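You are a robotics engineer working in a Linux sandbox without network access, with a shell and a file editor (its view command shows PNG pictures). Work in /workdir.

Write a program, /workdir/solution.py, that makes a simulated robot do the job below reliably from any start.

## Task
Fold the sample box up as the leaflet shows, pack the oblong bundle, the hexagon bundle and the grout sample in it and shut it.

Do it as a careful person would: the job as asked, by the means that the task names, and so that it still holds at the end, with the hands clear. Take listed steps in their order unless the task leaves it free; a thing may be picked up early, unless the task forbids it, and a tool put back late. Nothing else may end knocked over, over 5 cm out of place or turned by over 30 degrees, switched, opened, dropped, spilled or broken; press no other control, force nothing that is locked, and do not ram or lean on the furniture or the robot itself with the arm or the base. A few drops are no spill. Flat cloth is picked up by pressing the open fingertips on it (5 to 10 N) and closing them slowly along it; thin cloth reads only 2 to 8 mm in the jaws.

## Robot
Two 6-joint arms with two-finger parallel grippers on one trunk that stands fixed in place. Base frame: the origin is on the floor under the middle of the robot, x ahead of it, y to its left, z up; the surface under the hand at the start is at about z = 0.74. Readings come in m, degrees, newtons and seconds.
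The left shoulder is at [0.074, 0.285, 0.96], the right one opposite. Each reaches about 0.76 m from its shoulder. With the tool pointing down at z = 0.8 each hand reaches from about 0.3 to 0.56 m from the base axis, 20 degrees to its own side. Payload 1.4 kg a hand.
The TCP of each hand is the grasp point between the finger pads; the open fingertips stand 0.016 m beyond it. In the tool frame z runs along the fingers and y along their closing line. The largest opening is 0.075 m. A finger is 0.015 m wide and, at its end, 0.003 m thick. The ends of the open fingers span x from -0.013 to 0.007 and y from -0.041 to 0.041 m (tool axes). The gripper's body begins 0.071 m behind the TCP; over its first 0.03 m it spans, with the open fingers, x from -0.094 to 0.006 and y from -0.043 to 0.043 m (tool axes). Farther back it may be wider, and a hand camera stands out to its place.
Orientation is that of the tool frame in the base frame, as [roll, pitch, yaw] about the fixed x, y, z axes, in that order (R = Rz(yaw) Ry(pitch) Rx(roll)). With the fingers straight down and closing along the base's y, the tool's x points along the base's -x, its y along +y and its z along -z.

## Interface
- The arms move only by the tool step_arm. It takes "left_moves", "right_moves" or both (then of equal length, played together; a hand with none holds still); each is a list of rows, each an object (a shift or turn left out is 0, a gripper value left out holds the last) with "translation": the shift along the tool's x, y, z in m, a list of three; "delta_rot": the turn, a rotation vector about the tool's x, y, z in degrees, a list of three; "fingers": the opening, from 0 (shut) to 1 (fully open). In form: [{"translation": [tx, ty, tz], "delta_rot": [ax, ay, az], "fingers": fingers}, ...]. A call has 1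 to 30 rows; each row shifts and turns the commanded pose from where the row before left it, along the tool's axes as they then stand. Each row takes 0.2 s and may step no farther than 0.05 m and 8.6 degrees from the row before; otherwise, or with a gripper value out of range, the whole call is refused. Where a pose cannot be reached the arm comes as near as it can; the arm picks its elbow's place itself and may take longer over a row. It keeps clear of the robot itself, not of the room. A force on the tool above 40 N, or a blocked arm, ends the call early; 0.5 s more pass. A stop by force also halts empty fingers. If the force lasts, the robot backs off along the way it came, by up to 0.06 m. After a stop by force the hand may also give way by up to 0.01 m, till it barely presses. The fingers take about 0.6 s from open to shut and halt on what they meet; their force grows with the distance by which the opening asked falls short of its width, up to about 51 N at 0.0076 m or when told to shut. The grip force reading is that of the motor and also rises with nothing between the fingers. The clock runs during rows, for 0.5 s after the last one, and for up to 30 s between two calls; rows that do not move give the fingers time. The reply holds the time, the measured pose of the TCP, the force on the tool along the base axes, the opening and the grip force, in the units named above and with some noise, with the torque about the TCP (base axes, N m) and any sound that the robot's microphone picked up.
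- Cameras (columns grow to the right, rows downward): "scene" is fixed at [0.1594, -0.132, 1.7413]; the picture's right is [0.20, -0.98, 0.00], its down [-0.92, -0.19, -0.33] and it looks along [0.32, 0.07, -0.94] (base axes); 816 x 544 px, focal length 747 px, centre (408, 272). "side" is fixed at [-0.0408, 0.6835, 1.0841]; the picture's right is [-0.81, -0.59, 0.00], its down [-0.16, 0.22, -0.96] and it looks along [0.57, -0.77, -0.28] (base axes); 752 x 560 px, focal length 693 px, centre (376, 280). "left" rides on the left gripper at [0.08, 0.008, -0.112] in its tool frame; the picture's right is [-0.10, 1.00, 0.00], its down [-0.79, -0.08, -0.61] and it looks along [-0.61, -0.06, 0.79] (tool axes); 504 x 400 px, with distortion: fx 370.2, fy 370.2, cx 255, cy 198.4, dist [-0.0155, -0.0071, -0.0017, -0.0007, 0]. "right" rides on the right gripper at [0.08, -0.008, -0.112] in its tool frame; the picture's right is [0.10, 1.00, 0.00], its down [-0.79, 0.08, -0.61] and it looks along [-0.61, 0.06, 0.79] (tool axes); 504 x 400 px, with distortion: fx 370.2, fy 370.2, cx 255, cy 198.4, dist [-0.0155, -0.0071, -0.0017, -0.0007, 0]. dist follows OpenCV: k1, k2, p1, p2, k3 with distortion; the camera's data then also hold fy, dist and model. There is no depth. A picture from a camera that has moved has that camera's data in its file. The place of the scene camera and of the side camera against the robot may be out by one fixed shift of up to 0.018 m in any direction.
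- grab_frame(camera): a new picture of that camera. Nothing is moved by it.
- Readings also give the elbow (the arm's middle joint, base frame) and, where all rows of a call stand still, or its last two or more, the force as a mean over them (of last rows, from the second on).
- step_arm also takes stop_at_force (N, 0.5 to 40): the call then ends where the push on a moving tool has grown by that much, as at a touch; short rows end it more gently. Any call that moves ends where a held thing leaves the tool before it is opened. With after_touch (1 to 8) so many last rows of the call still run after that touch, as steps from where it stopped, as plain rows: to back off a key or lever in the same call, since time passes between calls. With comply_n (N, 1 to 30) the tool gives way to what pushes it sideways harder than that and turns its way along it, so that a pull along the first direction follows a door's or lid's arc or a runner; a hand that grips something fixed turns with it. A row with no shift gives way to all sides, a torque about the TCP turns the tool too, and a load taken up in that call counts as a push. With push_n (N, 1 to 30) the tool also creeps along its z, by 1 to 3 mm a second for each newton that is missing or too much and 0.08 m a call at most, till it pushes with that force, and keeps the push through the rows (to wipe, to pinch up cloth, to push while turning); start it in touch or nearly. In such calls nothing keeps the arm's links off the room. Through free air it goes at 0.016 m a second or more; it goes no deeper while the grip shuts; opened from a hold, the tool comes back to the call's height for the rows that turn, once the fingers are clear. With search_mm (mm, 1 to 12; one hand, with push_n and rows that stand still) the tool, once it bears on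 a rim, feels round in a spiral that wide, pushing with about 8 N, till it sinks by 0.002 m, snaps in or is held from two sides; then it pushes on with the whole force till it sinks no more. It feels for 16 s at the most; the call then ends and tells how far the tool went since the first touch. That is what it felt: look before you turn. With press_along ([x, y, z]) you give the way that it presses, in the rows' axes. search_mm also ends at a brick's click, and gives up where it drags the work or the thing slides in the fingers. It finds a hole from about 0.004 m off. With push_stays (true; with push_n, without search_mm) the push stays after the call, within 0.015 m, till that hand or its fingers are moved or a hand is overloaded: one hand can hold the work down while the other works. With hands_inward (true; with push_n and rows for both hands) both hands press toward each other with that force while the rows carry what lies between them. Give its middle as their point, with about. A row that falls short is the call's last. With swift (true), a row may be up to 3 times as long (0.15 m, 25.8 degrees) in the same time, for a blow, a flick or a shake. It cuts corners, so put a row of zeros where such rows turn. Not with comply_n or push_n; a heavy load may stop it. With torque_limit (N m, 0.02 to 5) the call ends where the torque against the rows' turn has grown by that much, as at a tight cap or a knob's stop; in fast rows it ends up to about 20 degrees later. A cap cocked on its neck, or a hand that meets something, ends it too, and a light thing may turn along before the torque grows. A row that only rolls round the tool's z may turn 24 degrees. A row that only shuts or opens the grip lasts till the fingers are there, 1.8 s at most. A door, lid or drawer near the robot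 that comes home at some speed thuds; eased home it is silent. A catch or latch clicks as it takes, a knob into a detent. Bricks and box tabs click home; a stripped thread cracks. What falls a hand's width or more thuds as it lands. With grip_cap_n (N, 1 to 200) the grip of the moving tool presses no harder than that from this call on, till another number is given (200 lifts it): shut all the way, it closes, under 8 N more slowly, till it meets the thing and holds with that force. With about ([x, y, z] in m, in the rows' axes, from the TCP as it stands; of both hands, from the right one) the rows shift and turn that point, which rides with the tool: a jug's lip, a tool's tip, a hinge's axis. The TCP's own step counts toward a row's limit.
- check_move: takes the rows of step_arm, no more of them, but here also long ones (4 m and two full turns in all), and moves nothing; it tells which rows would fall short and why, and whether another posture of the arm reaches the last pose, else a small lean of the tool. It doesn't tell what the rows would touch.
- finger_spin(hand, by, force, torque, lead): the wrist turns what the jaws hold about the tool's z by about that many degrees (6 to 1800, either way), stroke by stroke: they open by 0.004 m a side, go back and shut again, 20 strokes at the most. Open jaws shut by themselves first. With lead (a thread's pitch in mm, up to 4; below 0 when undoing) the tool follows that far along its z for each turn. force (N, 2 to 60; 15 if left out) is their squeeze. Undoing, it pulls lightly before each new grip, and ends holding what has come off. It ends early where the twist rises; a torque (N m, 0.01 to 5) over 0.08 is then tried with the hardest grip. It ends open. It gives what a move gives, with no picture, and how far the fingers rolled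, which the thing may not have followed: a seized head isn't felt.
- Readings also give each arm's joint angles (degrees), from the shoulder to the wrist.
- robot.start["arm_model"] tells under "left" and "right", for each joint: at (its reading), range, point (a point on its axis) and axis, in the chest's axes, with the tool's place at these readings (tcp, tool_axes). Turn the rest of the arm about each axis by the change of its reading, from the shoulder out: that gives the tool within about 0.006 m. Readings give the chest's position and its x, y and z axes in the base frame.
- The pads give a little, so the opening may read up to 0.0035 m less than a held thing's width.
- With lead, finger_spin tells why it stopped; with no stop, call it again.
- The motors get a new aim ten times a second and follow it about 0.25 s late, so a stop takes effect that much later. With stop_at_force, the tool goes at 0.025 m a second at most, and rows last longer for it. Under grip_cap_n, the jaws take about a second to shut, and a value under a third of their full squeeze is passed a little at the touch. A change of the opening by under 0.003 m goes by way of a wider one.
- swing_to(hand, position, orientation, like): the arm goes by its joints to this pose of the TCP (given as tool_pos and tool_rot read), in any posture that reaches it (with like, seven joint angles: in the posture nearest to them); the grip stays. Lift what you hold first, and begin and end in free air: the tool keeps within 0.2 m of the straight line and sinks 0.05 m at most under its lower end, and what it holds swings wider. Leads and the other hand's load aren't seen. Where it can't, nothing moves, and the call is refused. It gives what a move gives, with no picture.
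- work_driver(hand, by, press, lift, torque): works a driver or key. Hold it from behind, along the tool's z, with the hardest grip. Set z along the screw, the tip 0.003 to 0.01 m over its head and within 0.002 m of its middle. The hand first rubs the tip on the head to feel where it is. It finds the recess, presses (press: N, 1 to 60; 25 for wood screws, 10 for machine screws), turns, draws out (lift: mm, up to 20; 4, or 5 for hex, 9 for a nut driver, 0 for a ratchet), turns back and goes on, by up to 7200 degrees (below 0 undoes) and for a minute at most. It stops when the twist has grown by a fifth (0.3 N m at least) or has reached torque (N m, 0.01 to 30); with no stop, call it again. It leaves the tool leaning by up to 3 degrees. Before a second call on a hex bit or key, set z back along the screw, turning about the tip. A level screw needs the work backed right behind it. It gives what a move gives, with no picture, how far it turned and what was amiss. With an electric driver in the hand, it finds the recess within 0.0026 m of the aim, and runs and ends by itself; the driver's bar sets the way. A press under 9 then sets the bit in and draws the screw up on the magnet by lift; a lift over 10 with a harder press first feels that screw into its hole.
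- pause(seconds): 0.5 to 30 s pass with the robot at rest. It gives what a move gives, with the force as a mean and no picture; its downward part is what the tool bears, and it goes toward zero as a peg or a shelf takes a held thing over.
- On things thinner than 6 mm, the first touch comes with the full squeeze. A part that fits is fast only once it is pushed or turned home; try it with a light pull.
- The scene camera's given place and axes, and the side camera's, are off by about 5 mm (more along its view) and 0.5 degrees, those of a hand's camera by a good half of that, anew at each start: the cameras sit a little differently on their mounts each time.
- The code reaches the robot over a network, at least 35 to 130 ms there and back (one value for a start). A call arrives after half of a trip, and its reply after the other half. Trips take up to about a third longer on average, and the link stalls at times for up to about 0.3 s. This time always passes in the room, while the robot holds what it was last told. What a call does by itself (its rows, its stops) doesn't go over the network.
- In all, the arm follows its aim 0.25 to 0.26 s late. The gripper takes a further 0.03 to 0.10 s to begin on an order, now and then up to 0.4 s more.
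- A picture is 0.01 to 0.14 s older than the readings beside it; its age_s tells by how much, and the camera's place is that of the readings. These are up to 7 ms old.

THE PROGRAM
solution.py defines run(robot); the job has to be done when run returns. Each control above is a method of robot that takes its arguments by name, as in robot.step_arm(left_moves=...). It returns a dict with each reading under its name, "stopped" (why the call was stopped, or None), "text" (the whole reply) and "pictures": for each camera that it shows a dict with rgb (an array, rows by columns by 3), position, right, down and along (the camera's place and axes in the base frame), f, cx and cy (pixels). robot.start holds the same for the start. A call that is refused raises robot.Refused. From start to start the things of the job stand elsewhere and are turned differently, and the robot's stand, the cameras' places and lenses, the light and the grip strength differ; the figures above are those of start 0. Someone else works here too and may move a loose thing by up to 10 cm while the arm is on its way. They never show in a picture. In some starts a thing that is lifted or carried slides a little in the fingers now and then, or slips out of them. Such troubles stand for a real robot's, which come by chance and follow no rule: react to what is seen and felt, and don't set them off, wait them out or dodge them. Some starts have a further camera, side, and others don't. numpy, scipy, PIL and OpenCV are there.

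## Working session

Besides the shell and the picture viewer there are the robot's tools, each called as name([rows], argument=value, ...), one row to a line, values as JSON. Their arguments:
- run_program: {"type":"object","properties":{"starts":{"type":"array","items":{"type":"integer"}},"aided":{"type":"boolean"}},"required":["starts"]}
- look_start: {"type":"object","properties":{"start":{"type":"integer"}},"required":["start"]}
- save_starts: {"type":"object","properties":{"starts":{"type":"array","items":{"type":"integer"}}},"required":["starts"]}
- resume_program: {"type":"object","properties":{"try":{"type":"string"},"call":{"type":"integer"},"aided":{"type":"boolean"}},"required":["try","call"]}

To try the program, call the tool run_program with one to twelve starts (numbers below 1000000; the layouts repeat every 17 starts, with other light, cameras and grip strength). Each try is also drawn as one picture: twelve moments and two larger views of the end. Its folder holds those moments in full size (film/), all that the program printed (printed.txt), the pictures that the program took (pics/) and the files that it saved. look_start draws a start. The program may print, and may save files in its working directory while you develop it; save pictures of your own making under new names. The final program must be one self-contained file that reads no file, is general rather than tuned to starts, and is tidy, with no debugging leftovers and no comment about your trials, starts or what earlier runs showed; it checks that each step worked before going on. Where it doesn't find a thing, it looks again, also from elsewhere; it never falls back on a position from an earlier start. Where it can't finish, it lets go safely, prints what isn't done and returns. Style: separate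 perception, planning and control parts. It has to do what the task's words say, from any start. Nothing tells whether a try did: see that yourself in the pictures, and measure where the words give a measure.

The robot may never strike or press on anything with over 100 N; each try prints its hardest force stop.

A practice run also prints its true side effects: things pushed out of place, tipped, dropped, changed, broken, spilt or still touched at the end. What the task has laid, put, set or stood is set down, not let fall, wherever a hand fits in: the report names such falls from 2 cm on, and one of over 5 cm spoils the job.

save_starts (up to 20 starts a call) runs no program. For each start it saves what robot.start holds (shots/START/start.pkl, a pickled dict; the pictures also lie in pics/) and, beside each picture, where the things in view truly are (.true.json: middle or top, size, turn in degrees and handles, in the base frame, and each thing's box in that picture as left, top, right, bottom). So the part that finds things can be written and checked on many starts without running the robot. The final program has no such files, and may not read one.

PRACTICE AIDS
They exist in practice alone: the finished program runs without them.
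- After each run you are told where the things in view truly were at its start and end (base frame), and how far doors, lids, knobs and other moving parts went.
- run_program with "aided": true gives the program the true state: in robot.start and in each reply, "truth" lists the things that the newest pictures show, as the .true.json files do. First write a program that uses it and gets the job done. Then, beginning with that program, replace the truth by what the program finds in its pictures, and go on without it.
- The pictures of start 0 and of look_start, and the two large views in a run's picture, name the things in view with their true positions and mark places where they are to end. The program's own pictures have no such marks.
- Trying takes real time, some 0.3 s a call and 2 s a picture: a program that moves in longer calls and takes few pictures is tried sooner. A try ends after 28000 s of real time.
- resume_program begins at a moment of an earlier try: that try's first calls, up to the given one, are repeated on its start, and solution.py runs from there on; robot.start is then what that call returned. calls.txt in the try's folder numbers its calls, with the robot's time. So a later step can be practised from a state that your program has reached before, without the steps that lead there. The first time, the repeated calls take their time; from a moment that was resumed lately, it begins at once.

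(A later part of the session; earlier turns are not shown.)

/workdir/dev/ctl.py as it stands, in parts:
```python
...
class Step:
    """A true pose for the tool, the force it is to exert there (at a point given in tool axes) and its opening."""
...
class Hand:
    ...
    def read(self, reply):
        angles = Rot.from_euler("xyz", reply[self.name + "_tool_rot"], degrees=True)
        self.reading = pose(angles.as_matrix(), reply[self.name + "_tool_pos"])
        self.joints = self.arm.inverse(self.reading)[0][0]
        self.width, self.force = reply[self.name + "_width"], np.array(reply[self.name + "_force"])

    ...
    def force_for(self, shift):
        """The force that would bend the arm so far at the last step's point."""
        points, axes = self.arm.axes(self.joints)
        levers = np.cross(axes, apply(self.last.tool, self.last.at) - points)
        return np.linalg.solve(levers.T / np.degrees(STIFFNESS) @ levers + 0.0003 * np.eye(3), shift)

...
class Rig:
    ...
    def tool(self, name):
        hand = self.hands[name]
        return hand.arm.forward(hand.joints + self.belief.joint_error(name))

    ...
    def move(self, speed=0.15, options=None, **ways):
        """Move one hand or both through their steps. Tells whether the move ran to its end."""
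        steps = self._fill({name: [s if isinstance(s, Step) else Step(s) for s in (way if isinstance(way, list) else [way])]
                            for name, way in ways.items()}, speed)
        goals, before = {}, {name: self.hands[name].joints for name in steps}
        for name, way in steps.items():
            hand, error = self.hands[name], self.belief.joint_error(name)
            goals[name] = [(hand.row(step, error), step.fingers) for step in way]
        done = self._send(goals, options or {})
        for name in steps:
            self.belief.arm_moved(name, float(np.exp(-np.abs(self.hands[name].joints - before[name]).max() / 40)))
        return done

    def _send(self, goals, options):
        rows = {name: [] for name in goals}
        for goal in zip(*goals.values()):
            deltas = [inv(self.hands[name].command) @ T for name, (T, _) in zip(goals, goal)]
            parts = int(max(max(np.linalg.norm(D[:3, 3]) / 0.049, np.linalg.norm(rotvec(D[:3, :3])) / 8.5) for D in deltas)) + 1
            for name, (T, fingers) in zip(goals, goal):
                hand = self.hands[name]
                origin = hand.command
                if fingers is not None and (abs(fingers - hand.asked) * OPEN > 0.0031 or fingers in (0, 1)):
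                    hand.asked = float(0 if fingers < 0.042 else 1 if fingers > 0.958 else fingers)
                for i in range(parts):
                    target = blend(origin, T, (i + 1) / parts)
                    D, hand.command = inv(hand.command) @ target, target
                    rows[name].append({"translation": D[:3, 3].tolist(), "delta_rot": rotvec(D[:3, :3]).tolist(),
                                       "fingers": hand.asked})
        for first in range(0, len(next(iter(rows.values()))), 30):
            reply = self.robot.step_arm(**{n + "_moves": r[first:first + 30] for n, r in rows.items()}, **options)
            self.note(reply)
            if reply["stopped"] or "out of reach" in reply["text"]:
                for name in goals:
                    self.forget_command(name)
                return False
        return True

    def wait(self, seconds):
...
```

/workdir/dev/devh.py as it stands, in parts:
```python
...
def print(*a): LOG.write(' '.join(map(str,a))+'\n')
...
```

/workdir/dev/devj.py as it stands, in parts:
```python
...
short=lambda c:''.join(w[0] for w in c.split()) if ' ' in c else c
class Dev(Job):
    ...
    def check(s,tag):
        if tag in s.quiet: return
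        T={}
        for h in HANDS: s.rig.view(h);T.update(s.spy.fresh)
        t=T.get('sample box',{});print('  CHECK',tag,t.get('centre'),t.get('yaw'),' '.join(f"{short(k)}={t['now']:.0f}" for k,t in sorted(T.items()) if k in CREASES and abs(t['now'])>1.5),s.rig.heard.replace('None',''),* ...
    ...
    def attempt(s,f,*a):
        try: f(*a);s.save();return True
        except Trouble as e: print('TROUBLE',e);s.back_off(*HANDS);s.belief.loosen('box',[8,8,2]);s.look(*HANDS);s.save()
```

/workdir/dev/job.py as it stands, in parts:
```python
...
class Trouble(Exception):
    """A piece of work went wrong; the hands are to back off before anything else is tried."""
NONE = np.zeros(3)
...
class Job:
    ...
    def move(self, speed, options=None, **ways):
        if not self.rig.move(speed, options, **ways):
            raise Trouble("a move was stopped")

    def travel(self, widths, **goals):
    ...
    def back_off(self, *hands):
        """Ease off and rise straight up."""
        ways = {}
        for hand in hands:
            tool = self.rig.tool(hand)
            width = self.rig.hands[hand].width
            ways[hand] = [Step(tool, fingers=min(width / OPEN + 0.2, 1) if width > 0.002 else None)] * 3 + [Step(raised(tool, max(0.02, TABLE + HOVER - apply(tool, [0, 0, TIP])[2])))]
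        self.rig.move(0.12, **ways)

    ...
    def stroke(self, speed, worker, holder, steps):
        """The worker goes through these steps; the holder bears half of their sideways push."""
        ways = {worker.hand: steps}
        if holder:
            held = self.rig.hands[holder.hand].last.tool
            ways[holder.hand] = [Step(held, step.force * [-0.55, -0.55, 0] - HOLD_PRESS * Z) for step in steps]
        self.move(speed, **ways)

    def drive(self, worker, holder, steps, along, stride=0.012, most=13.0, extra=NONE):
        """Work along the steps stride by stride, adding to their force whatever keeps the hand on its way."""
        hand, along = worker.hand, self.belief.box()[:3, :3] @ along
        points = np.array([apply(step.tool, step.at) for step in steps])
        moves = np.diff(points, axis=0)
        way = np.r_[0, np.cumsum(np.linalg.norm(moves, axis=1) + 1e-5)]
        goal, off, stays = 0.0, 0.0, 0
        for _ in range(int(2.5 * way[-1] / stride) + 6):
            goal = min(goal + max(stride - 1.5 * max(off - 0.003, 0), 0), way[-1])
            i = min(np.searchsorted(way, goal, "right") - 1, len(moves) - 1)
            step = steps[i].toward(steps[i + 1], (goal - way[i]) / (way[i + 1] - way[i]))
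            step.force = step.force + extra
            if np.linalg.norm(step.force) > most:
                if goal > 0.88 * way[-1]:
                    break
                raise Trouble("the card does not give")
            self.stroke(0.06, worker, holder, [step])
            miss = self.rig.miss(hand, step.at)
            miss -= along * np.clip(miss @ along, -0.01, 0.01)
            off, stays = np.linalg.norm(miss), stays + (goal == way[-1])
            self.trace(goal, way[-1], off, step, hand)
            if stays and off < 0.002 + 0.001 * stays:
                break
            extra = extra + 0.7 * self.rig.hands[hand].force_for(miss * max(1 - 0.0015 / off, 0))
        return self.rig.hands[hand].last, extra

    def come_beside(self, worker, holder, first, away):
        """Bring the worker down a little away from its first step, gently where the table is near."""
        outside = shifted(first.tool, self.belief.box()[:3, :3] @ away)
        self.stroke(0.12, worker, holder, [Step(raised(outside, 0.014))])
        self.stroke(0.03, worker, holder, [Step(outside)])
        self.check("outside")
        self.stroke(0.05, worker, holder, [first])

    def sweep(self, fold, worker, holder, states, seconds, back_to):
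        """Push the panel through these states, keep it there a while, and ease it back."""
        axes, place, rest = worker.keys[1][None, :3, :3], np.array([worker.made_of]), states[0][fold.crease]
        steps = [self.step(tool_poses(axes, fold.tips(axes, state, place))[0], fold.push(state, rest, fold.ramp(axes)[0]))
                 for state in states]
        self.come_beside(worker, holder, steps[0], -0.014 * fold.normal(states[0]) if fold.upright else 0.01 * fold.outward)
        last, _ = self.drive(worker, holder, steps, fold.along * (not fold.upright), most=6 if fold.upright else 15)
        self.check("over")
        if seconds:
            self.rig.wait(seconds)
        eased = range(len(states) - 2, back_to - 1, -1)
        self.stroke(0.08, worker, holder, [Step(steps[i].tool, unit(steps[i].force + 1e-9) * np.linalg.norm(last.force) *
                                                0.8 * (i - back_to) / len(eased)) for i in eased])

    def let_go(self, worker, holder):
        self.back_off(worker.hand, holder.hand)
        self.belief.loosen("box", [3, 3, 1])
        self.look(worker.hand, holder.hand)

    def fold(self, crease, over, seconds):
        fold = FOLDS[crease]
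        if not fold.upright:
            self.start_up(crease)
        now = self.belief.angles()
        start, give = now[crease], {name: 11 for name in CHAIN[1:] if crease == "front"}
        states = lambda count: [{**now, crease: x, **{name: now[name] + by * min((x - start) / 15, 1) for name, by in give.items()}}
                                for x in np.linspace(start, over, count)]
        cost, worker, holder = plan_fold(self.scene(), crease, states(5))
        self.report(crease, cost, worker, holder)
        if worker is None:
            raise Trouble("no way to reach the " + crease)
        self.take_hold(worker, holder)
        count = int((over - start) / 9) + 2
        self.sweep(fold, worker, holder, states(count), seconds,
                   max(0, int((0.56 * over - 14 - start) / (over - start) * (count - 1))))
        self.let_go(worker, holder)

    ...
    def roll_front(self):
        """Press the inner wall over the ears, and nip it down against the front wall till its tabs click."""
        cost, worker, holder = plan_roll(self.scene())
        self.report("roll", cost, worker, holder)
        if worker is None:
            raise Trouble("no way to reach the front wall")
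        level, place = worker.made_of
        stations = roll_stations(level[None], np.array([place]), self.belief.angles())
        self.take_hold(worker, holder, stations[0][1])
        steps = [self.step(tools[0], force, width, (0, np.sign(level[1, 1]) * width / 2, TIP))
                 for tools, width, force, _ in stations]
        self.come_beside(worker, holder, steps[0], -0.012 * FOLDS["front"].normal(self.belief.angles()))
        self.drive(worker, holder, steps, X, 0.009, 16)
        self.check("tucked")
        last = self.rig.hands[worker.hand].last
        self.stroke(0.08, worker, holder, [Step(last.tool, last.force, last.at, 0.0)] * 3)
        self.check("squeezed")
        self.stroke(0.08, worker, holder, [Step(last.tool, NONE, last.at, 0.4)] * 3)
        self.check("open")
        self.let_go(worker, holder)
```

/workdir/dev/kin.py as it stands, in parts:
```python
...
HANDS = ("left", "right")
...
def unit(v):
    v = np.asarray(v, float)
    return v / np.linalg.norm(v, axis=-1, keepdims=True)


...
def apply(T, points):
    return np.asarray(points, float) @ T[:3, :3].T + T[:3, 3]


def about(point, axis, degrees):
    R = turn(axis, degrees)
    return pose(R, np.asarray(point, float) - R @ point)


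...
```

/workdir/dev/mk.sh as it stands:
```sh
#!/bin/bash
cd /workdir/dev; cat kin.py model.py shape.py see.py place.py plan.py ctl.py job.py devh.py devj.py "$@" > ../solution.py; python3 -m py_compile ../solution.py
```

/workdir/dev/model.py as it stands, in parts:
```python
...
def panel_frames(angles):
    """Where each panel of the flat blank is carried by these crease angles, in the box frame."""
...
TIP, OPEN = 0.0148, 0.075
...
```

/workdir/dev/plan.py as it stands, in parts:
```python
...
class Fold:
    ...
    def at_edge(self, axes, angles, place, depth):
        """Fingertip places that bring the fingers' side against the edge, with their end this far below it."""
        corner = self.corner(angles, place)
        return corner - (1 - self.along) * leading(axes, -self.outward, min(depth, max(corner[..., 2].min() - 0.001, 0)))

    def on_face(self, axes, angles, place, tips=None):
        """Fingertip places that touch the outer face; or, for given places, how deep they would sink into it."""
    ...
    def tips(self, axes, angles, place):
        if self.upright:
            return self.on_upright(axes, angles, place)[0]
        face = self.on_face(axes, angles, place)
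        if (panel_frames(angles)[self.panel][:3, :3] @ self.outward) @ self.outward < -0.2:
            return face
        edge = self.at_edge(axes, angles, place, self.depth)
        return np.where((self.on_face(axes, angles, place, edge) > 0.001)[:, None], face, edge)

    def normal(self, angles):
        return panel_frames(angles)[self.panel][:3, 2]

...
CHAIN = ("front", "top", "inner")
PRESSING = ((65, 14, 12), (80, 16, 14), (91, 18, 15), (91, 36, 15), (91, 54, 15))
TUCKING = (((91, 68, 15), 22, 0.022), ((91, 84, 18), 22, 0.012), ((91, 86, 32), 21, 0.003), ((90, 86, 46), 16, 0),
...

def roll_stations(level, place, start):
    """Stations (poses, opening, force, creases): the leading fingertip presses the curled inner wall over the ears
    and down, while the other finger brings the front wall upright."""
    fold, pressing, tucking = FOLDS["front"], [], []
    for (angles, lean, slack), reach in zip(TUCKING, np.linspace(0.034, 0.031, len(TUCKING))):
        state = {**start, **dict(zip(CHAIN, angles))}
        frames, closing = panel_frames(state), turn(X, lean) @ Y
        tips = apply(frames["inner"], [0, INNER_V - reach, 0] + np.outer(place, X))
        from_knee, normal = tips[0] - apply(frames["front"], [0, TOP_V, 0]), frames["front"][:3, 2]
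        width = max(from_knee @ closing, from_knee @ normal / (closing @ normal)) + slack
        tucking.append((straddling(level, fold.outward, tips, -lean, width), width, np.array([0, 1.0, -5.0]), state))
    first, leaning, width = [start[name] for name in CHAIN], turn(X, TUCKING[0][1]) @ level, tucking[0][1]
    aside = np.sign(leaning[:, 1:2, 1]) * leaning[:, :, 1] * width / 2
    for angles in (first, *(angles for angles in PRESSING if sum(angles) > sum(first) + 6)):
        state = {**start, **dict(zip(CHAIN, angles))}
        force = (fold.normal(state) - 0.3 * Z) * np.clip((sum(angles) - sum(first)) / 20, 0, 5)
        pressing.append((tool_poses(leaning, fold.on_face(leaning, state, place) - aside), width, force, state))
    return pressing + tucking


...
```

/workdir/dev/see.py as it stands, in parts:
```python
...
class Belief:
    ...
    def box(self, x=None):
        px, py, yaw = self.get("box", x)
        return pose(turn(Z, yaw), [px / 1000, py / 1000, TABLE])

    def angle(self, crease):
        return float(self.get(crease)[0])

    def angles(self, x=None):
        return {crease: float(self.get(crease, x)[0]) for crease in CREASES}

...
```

```bash
cd /workdir; grep -v ' LOOK' runs/028_start6/log.txt | cut -c1-150 | sed -n '1,/   61 /p' ;  grep ' LOOK' runs/028_start6/log.txt | cut -c1-150 | sed -n '3,14p'; grep '>> 430' runs/028_start17/log.txt; grep -v ' LOOK' runs/028_start0/log.txt | cut -c1-150 | sed -n '/PLAN near 0/,/REST/p' | head -14
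```

```text
PLAN lift near 0.00 r c=0.01 at=[-72. -55.   3.] tilt=3 az=-180 x=-90 | -
PLAN lift near 0.00 r c=0.00 at=[-72. -55.   3.] tilt=3 az=-180 x=-90 | -
PLAN near 1.41 l c=0.61 at=55.0 tilt=16 az=112 x=-92 | r c=0.28 at=[25.  0.  3.] tilt=24 az=-60 x=-176
   41 12/116 at -146 56 8 FF [ 4.6 -0.   1.4] miss 7 -1 4 w0 | 19 0
   43 16/116 at -144 56 13 FF [5.2 0.4 2.6] miss 8 -1 2 w0 | 25 0
   45 20/116 at -140 57 18 FF [5.8 0.4 3. ] miss 7 -2 2 w0 | 30 0
   47 26/116 at -137 57 22 FF [6.  0.3 2.8] miss 8 -2 2 w0 | 36 0
   49 30/116 at -135 57 24 FF [6.4 0.2 2.8] miss 9 -2 2 w0 | 40 0
   51 33/116 at -133 57 26 FF [7.  0.  2.5] miss 9 -2 1 w0 | 43 0
   53 35/116 at -131 56 29 FF [ 7.7 -0.2  2. ] miss 9 -1 0 w0 | 47 0
   55 39/116 at -127 57 32 FF [ 8.5 -0.6  1.1] miss 8 -2 -1 w0 | 52 0
   57 43/116 at -119 56 36 FF [ 9.3 -1.1 -0.1] miss 4 -1 -4 w0 | 62 0
   59 51/116 at -61 56 49 FF [10.  -1.8 -2. ] miss -47 -1 -13 w0 | 78 0
   61 51/116 at -54 56 52 FF [ 6.8 -1.7 -3.1] miss -54 -1 -16 w0 | 58 0
6 LOOK right ok [408.7  33.2 -19.1] ([0.405, 0.032], -18.0, 0) 
15 LOOK right ok [407.   33.8 -19.2] ([0.402, 0.032], -19.0, 0) 
16 LOOK left ok [405.8  34.1 -19.3] ([0.402, 0.032], -19.0, 0) 
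18 LOOK left ok [406.1  33.8 -19.3] ([0.402, 0.032], -19.0, 0) 
19 LOOK right ok [406.   33.8 -19.3] ([0.402, 0.032], -19.0, 0) 
21 LOOK right ok [406.1  33.8 -19.3] ([0.402, 0.032], -19.0, 0) 
30 LOOK right ok [404.   34.2 -19.4] ([0.399, 0.032], -19.0, 0) near=13/13
31 LOOK left ok [403.4  34.3 -19.5] ([0.399, 0.032], -19.0, 0) near=13/13
34 LOOK left ok [403.2  34.1 -19.4] ([0.399, 0.032], -19.0, 0) near=13/13
35 LOOK right ok [402.4  33.2 -19.6] ([0.399, 0.032], -19.0, 0) near=13/13
112 LOOK left ok [401.9  33.6 -19.8] ([0.399, 0.032], -19.0, 0) near=54/54
113 LOOK right ok [401.7  32.5 -19.9] ([0.399, 0.032], -19.0, 0) near=54/54
  >> 430 stopped in row 2 (right hand): the held thing left the tool; the commanded pose is now the measured one ['stopped in row 2 (right hand): the held thing left the tool; the commanded pose is now the measured one']
PLAN near 0.70 r c=0.25 at=0.0 tilt=16 az=-158 x=92 | l c=0.07 at=[25. 60.  3.] tilt=12 az=30 x=149
   24 12/116 at -140 2 13 FF [2.4 0.  1.1] miss 3 -2 1 w0 | 20 -0
   26 24/116 at -134 1 23 FF [4.5 0.  1.9] miss 4 -1 0 w0 | 33 -0
   28 34/116 at -130 1 28 FF [4.9 0.2 1.5] miss 8 -1 2 w0 | 40 -0
   30 38/116 at -127 0 31 FF [5.6 0.4 0.9] miss 9 -0 1 w0 | 44 -0
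   32 42/116 at -124 0 32 FF [6.6 0.6 0. ] miss 9 -0 1 w0 | 47 -0
   34 45/116 at -117 0 37 FF [ 7.5  0.9 -1. ] miss 5 -0 -2 w0 | 55 -0
   36 54/116 at -85 1 46 FF [ 8.6  1.3 -3. ] miss -19 -1 -8 w0 | 98 -0
   38 54/116 at -84 1 46 FF [ 7.3  1.3 -3.3] miss -20 -1 -8 w0 | 98 -0
   40 54/116 at -85 1 46 FF [ 6.   1.4 -3.6] miss -19 -1 -8 w0 | 98 -0
   42 54/116 at -87 0 45 FF [ 4.7  1.4 -3.9] miss -17 -0 -7 w0 | 95 -0
   44 54/116 at -95 0 40 FF [ 3.7  1.5 -4.2] miss -9 -0 -2 w0 | 84 -0
   46 57/116 at -97 0 38 FF [ 2.9  1.3 -3.9] miss -4 -0 0 w0 | 82 -0
   48 67/116 at -95 -0 32 FF [ 2.7  1.1 -4.6] miss 4 0 4 w0 | 83 -0
```

```bash
cd /workdir; python3 - <<'E'
p=open('dev/plan.py').read()
old=p[p.index("PRESSING = "):p.index("def roll_stations")]
new='''PRESSING = ((65, 14, 12), (80, 16, 14), (90, 18, 15), (90, 30, 20), (89, 38, 30))
TUCKING = (((87, 42, 44), 22, 0.022), ((86, 44, 60), 22, 0.012), ((87, 46, 74), 21, 0.003), ((89, 48, 86), 16, 0),
           ((90, 52, 96), 10, 0), ((90, 60, 102), 4, 0), ((90, 72, 100), 0, 0), ((90, 90, 90), 0, 0))


'''
p=p.replace(old,new)
p=p.replace("np.array([0, 1.0, -5.0]), state))","np.array([0, 0.5, -5.5]), state))")
p=p.replace("force = (fold.normal(state) - 0.3 * Z) * np.clip((sum(angles) - sum(first)) / 20, 0, 5)","force = (fold.normal(state) - 0.4 * Z) * np.clip((sum(angles) - sum(first)) / 28, 0, 3.5)")
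p=p.replace('''        face = self.on_face(axes, angles, place)
        if (panel_frames(angles)[self.panel][:3, :3] @ self.outward) @ self.outward < -0.2:
            return face
        edge = self.at_edge(axes, angles, place, self.depth)
''','''        face = self.on_face(axes, angles, place)
        level = (panel_frames(angles)[self.panel][:3, :3] @ self.outward) @ self.outward
        if level < -0.2:
            return face
        edge = self.at_edge(axes, angles, place, np.interp(level, [-0.2, 0.35], [self.depth, self.depth - 0.006]))
''')
open('dev/plan.py','w').write(p)
j=open('dev/job.py').read()
j=j.replace('''            extra = extra + 0.7 * self.rig.hands[hand].force_for(miss * max(1 - 0.0015 / off, 0))
''','''            extra = extra + 0.7 * self.rig.hands[hand].force_for(miss * max(1 - 0.0015 / off, 0))
            aside = extra - unit(moves[i] + 1e-9) * (unit(moves[i] + 1e-9) @ extra)
            extra = extra - aside * max(1 - 2.5 / (np.linalg.norm(aside) + 1e-9), 0)
''')
j=j.replace('''        if not self.rig.move(speed, options, **ways):
            raise Trouble("a move was stopped")
''','''        stop = self.rig.move(speed, options, **ways)
        if stop:
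            raise Trouble("a move was stopped: " + stop)
''')
j=j.replace('''        self.move(speed, **ways)

    def drive''','''        for _ in range(4):
            stop = self.rig.move(speed, **ways)
            if not stop:
                return
            if "left the tool" not in stop:
                break
            ways = {hand: way[-1:] for hand, way in ways.items()}
        raise Trouble("a move was stopped: " + stop)

    def drive''')
j=j.replace('''        self.come_beside(worker, holder, steps[0], -0.014 * fold.normal(states[0]) if fold.upright else 0.01 * fold.outward)
        last, _ = self.drive(worker, holder, steps, fold.along * (not fold.upright), most=6 if fold.upright else 15)
''','''        if not fold.upright:
            steps[0].force = self.belief.box()[:3, :3] @ (-2.0 * fold.outward - 0.5 * Z)
        self.come_beside(worker, holder, steps[0], -0.014 * fold.normal(states[0]) if fold.upright else 0.01 * fold.outward)
        last, _ = self.drive(worker, holder, steps, fold.along * (not fold.upright), most=6 if fold.upright else 10.5)
''')
j=j.replace("if goal > 0.88 * way[-1]:","if goal > 0.85 * way[-1]:")
j=j.replace('''        self.back_off(worker.hand, holder.hand)
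''','''        self.back_off(worker.hand)
        self.back_off(holder.hand)
''')
j=j.replace("fingers=min(width / OPEN + 0.2, 1) if width > 0.002 else None","fingers=min(width / OPEN + 0.35, 1) if width > 0.002 else None")
j=j.replace('''        self.stroke(0.08, worker, holder, [Step(last.tool, NONE, last.at, 0.4)] * 3)
''','''        self.stroke(0.08, worker, holder, [Step(last.tool, last.force - 8 * Z, last.at, 0.0)] * 3)
        self.check("pressed")
        tilted = last.tool @ about([0, 0, TIP], X, 0)
        for by in (-14, 0):
            rolled = about(apply(last.tool, [0, 0, TIP]), self.belief.box()[:3, 0], by) @ last.tool
            self.stroke(0.05, worker, holder, [Step(rolled, last.force, last.at, 0.0)] * 2)
            self.check("rocked")
        self.stroke(0.08, worker, holder, [Step(last.tool, NONE, last.at, 0.4)] * 3)
''')
open('dev/job.py','w').write(j)
c=open('dev/ctl.py').read()
c=c.replace('Tells whether the move ran to its end."""','Tells why the move was stopped, if it was."""')
c=c.replace("done = self._send","stop = self._send").replace("        return done\n","        return stop\n")
c=c.replace('''                return False
        return True
''','''                return reply["stopped"] or "out of reach"
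        return None
''')
open('dev/ctl.py','w').write(c)
d=open('dev/devj.py').read()
d=d.replace("s.back_off(*HANDS);","[s.back_off(h) for h in sorted(HANDS,key=lambda h:-s.rig.tool(h)[2,3])];")
open('dev/devj.py','w').write(d)
E
grep -n "def about" -A6 dev/kin.py; grep -n "rig.move" dev/job.py
cat > dev/e15.py <<'E'
def run(robot):
    j=Dev(robot)
    for c,t in (('near',10),('far',10)):
        j.watch=(c,)
        j.attempt(j.fold,c,160,t)
        if j.belief.angle(c)<75: j.attempt(j.fold,c,160,t)
        print('REST',{short(k):round(v) for k,v in j.belief.angles().items() if abs(v)>2})
    j.watch=()
    for c in ('near back ear','far back ear','near front ear','far front ear'):
        for k in range(2):
            if j.belief.angle(c.split()[0])>60 and j.belief.angle(c)<65: j.attempt(j.fold,c,148,2)
    print('BEFORE ROLL',j.spy.n,{short(k):round(v) for k,v in j.belief.angles().items() if abs(v)>2})
    if min(j.belief.angle(c) for c in('near front ear','far front ear'))>65:
        j.attempt(j.fold,'front',72,0)
        j.watch=CHAIN+('near','near front ear','far','far front ear')
        j.attempt(j.roll_front) or j.attempt(j.roll_front)
E
dev/mk.sh e15.py
```

```text
35:def about(point, axis, degrees):
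36-    R = turn(axis, degrees)
37-    return pose(R, np.asarray(point, float) - R @ point)
38-
39-
40-def shifted(T, by):
41-    return pose(T[:3, :3], T[:3, 3] + by)
35:        stop = self.rig.move(speed, options, **ways)
66:        self.rig.move(0.12, **ways)
86:        self.rig.move(0.12, **{hand: stand(-3, OPEN, up=0.012)})
126:            stop = self.rig.move(speed, **ways)
```

run_program(starts=[0,17,34], aided=true)

```text
start 0: the program ran to its end; ended at 591 s after 520 calls; force stops 0; side effects: none; picture: runs/029_start0/film.png
truly, at the start (base frame, m): sample box middle [0.415, -0.011, 0.741], turned 27.0 degrees; oblong bundle middle [0.444, -0.365, 0.75], turned -12.0 degrees; sample box inside top [0.415, -0.009, 0.743], turned 27.0 degrees; hexagon bundle middle [0.358, -0.232, 0.75], turned 76.0 degrees; grout sample middle [0.57, -0.247, 0.755], turned -47.0 degrees; sample box left back ear middle [0.263, 0.033, 0.741], turned to 0.0 degrees (shut 90.0, open 0.0); sample box back wall middle [0.368, 0.085, 0.741], turned to -0.0 degrees (shut 90.0, open 0.0); sample box left lid wing middle [0.225, 0.132, 0.741], turned to 0.0 degrees (shut 90.0, open 0.0); sample box left side middle [0.311, -0.063, 0.741], turned to 0.0 degrees (shut 90.0, open 0.0); sample box lid middle [0.322, 0.177, 0.741], turned to -0.0 degrees (shut 90.0, open 0.0); sample box left front ear middle [0.359, -0.159, 0.741], turned to -0.0 degrees (shut 90.0, open 0.0); sample box right back ear middle [0.472, 0.137, 0.741], turned to 0.0 degrees (shut 90.0, open 0.0); sample box lid flap middle [0.278, 0.264, 0.741], turned to 0.0 degrees (shut 90.0, open 0.0); sample box right lid wing middle [0.416, 0.227, 0.741], turned to 0.0 degrees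 (shut 90.0, open 0.0); sample box front wall middle [0.463, -0.107, 0.741], turned to -0.0 degrees (shut 90.0, open 0.0); sample box right side middle [0.52, 0.042, 0.741], turned to 0.0 degrees (shut 90.0, open 0.0)
truly, at the end (base frame, m): sample box middle [0.419, -0.001, 0.741], turned 25.0 degrees; oblong bundle middle [0.444, -0.365, 0.75], turned -12.0 degrees; sample box inside top [0.419, 0.0, 0.743], turned 25.0 degrees; hexagon bundle middle [0.358, -0.232, 0.75], turned 76.0 degrees; grout sample middle [0.57, -0.247, 0.755], turned -47.0 degrees; sample box inner wall middle [0.457, -0.082, 0.799], turned to 71.5 degrees (shut 90.0, open 0.0); sample box wall top middle [0.467, -0.103, 0.786], turned to 33.1 degrees (shut 90.0, open 0.0); sample box front wall middle [0.461, -0.089, 0.762], turned to 53.1 degrees (shut 90.0, open 0.0); sample box left front ear middle [0.395, -0.101, 0.77], turned to 85.8 degrees (shut 90.0, open 0.0); sample box left back ear middle [0.325, 0.045, 0.769], turned to 82.8 degrees (shut 90.0, open 0.0); sample box back wall middle [0.374, 0.096, 0.742], turned to 0.0 degrees (shut 90.0, open 0.0); sample box right back ear middle [0.443, 0.107, 0.769], turned to 70.0 degrees (shut 90.0, open 0.0); sample box right front ear middle [0.512, -0.047, 0.769], turned to 84.0 degrees (shut 90.0, open 0.0); sample box left side middle [0.334, -0.041, 0.767], turned to 84.8 degrees (shut 90.0, open 0.0); sample box right side middle [0.504, 0.038, 0.767], turned to 85.4 degrees (shut 90.0, open 0.0); sample box lid middle [0.331, 0.188, 0.742], turned to -0.0 degrees (shut 90.0, open 0.0)
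truly, parts that move: sample box left back ear turns from 90 (shut) to 0 (open) degrees: 0 at the start, -15 to 144.1 on the way, 82.8 at the end; sample box back wall turns from 90 (shut) to 0 (open) degrees: -0 at the start, -1.6 to 3.2 on the way, 0 at the end; sample box left lid wing turns from 90 (shut) to 0 (open) degrees: 0 at the start, 0 to 0.2 on the way, 0.1 at the end; sample box left side turns from 90 (shut) to 0 (open) degrees: 0 at the start, 0 to 141.9 on the way, 84.8 at the end; sample box lid turns from 90 (shut) to 0 (open) degrees: -0 at the start, -0.3 to 1.1 on the way, -0 at the end; sample box left front ear turns from 90 (shut) to 0 (open) degrees: -0 at the start, -15.1 to 151.8 on the way, 85.8 at the end; sample box right back ear turns from 90 (shut) to 0 (open) degrees: 0 at the start, -18.9 to 150.6 on the way, 70 at the end; sample box lid flap turns from 90 (shut) to 0 (open) degrees: 0 at the start, 0 to 0 on the way, 0 at the end

start 17: the program ran to its end; ended at 594 s after 481 calls; force stops 0; side effects: none; picture: runs/029_start17/film.png
truly, at the start (base frame, m): sample box middle [0.415, -0.011, 0.741], turned 27.0 degrees; oblong bundle middle [0.444, -0.365, 0.75], turned -12.0 degrees; sample box inside top [0.415, -0.009, 0.743], turned 27.0 degrees; hexagon bundle middle [0.358, -0.232, 0.75], turned 76.0 degrees; grout sample middle [0.57, -0.247, 0.755], turned -47.0 degrees; sample box left back ear middle [0.263, 0.033, 0.741], turned to 0.0 degrees (shut 90.0, open 0.0); sample box left front ear middle [0.359, -0.159, 0.741], turned to -0.0 degrees (shut 90.0, open 0.0); sample box left lid wing middle [0.225, 0.132, 0.741], turned to 0.0 degrees (shut 90.0, open 0.0); sample box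 back wall middle [0.368, 0.085, 0.741], turned to -0.0 degrees (shut 90.0, open 0.0); sample box left side middle [0.311, -0.063, 0.741], turned to 0.0 degrees (shut 90.0, open 0.0); sample box lid middle [0.322, 0.177, 0.741], turned to -0.0 degrees (shut 90.0, open 0.0); sample box inner wall middle [0.489, -0.158, 0.741], turned to -0.0 degrees (shut 90.0, open 0.0); sample box lid flap middle [0.278, 0.264, 0.741], turned to 0.0 degrees (shut 90.0, open 0.0); sample box wall top middle [0.476, -0.132, 0.741], turned to -0.0 degrees (shut 90.0, open 0.0); sample box right back ear middle [0.472, 0.137, 0.741], turned to 0.0 degrees (shut 90.0, open 0.0); sample box right lid wing middle [0.416, 0.227, 0.741], turned to 0.0 degrees (shut 90.0, open 0.0)
truly, at the end (base frame, m): sample box middle [0.438, 0.001, 0.741], turned 20.0 degrees; oblong bundle middle [0.444, -0.365, 0.75], turned -12.0 degrees; sample box inside top [0.437, 0.002, 0.743], turned 20.0 degrees; hexagon bundle middle [0.358, -0.232, 0.75], turned 76.0 degrees; grout sample middle [0.57, -0.247, 0.755], turned -47.0 degrees; sample box inner wall middle [0.469, -0.085, 0.799], turned to 70.3 degrees (shut 90.0, open 0.0); sample box wall top middle [0.476, -0.106, 0.785], turned to 33.3 degrees (shut 90.0, open 0.0); sample box front wall middle [0.471, -0.091, 0.762], turned to 51.9 degrees (shut 90.0, open 0.0); sample box left front ear middle [0.404, -0.098, 0.77], turned to 83.2 degrees (shut 90.0, open 0.0); sample box left back ear middle [0.325, 0.071, 0.768], turned to 22.4 degrees (shut 90.0, open 0.0); sample box left side middle [0.35, -0.031, 0.767], turned to 84.6 degrees (shut 90.0, open 0.0); sample box right front ear middle [0.526, -0.054, 0.769], turned to 84.3 degrees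 (shut 90.0, open 0.0); sample box back wall middle [0.402, 0.102, 0.742], turned to 0.2 degrees (shut 90.0, open 0.0); sample box right back ear middle [0.472, 0.099, 0.769], turned to 84.0 degrees (shut 90.0, open 0.0); sample box right side middle [0.526, 0.032, 0.767], turned to 86.1 degrees (shut 90.0, open 0.0); sample box lid middle [0.367, 0.198, 0.742], turned to -0.2 degrees (shut 90.0, open 0.0)
truly, parts that move: sample box left back ear turns from 90 (shut) to 0 (open) degrees: 0 at the start, -15.3 to 42.7 on the way, 22.4 at the end; sample box left front ear turns from 90 (shut) to 0 (open) degrees: -0 at the start, -15.5 to 145.3 on the way, 83.2 at the end; sample box left lid wing turns from 90 (shut) to 0 (open) degrees: 0 at the start, 0 to 0.1 on the way, 0.1 at the end; sample box back wall turns from 90 (shut) to 0 (open) degrees: -0 at the start, -5.8 to 3.4 on the way, 0.2 at the end; sample box left side turns from 90 (shut) to 0 (open) degrees: 0 at the start, 0 to 141.9 on the way, 84.6 at the end; sample box lid turns from 90 (shut) to 0 (open) degrees: -0 at the start, -0.3 to 4.3 on the way, -0.2 at the end; sample box inner wall turns from 90 (shut) to 0 (open) degrees: -0 at the start, -0 to 125.4 on the way, 70.3 at the end; sample box lid flap turns from 90 (shut) to 0 (open) degrees: 0 at the start, 0 to 0 on the way, 0 at the end

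start 34: the program ran to its end; ended at 612 s after 518 calls; force stops 0; side effects: none; picture: runs/029_start34/film.png
truly, at the start (base frame, m): sample box middle [0.415, -0.011, 0.741], turned 27.0 degrees; oblong bundle middle [0.444, -0.365, 0.75], turned -12.0 degrees; sample box inside top [0.415, -0.009, 0.743], turned 27.0 degrees; hexagon bundle middle [0.358, -0.232, 0.75], turned 76.0 degrees; grout sample middle [0.57, -0.247, 0.755], turned -47.0 degrees; sample box left back ear middle [0.263, 0.033, 0.741], turned to 0.0 degrees (shut 90.0, open 0.0); sample box left side middle [0.311, -0.063, 0.741], turned to 0.0 degrees (shut 90.0, open 0.0); sample box back wall middle [0.368, 0.085, 0.741], turned to -0.0 degrees (shut 90.0, open 0.0); sample box left lid wing middle [0.225, 0.132, 0.741], turned to 0.0 degrees (shut 90.0, open 0.0); sample box lid middle [0.322, 0.177, 0.741], turned to -0.0 degrees (shut 90.0, open 0.0); sample box left front ear middle [0.359, -0.159, 0.741], turned to -0.0 degrees (shut 90.0, open 0.0); sample box front wall middle [0.463, -0.107, 0.741], turned to -0.0 degrees (shut 90.0, open 0.0); sample box right back ear middle [0.472, 0.137, 0.741], turned to 0.0 degrees (shut 90.0, open 0.0); sample box right side middle [0.52, 0.042, 0.741], turned to 0.0 degrees (shut 90.0, open 0.0); sample box wall top middle [0.476, -0.132, 0.741], turned to -0.0 degrees (shut 90.0, open 0.0); sample box lid flap middle [0.278, 0.264, 0.741], turned to 0.0 degrees (shut 90.0, open 0.0)
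truly, at the end (base frame, m): sample box middle [0.418, -0.008, 0.741], turned 23.0 degrees; oblong bundle middle [0.444, -0.365, 0.75], turned -12.0 degrees; sample box inside top [0.418, -0.007, 0.743], turned 23.0 degrees; hexagon bundle middle [0.358, -0.232, 0.75], turned 76.0 degrees; grout sample middle [0.57, -0.247, 0.755], turned -47.0 degrees; sample box inner wall middle [0.452, -0.087, 0.796], turned to 58.6 degrees (shut 90.0, open 0.0); sample box wall top middle [0.462, -0.11, 0.786], turned to 52.0 degrees (shut 90.0, open 0.0); sample box front wall middle [0.457, -0.097, 0.762], turned to 53.5 degrees (shut 90.0, open 0.0); sample box left front ear middle [0.39, -0.107, 0.769], turned to 87.5 degrees (shut 90.0, open 0.0); sample box right back ear middle [0.447, 0.09, 0.769], turned to 88.5 degrees (shut 90.0, open 0.0); sample box right front ear middle [0.509, -0.057, 0.769], turned to 85.7 degrees (shut 90.0, open 0.0); sample box right side middle [0.504, 0.029, 0.767], turned to 86.5 degrees (shut 90.0, open 0.0); sample box left back ear middle [0.326, 0.041, 0.769], turned to 83.5 degrees (shut 90.0, open 0.0); sample box back wall middle [0.376, 0.091, 0.742], turned to 0.0 degrees (shut 90.0, open 0.0); sample box left side middle [0.332, -0.045, 0.767], turned to 85.1 degrees (shut 90.0, open 0.0); sample box lid middle [0.336, 0.184, 0.742], turned to -0.0 degrees (shut 90.0, open 0.0)
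truly, parts that move: sample box left back ear turns from 90 (shut) to 0 (open) degrees: 0 at the start, -17.3 to 145.3 on the way, 83.5 at the end; sample box left side turns from 90 (shut) to 0 (open) degrees: 0 at the start, 0 to 142.4 on the way, 85.1 at the end; sample box back wall turns from 90 (shut) to 0 (open) degrees: -0 at the start, -7.9 to 2.9 on the way, 0 at the end; sample box left lid wing turns from 90 (shut) to 0 (open) degrees: 0 at the start, 0 to 0 on the way, 0 at the end; sample box lid turns from 90 (shut) to 0 (open) degrees: -0 at the start, -0.2 to 5.5 on the way, -0 at the end; sample box left front ear turns from 90 (shut) to 0 (open) degrees: -0 at the start, -17.3 to 152.5 on the way, 87.5 at the end; sample box front wall turns from 90 (shut) to 0 (open) degrees: -0 at the start, -0.1 to 94.1 on the way, 53.5 at the end; sample box right back ear turns from 90 (shut) to 0 (open) degrees: 0 at the start, -23.4 to 156.4 on the way, 88.5 at the end
```

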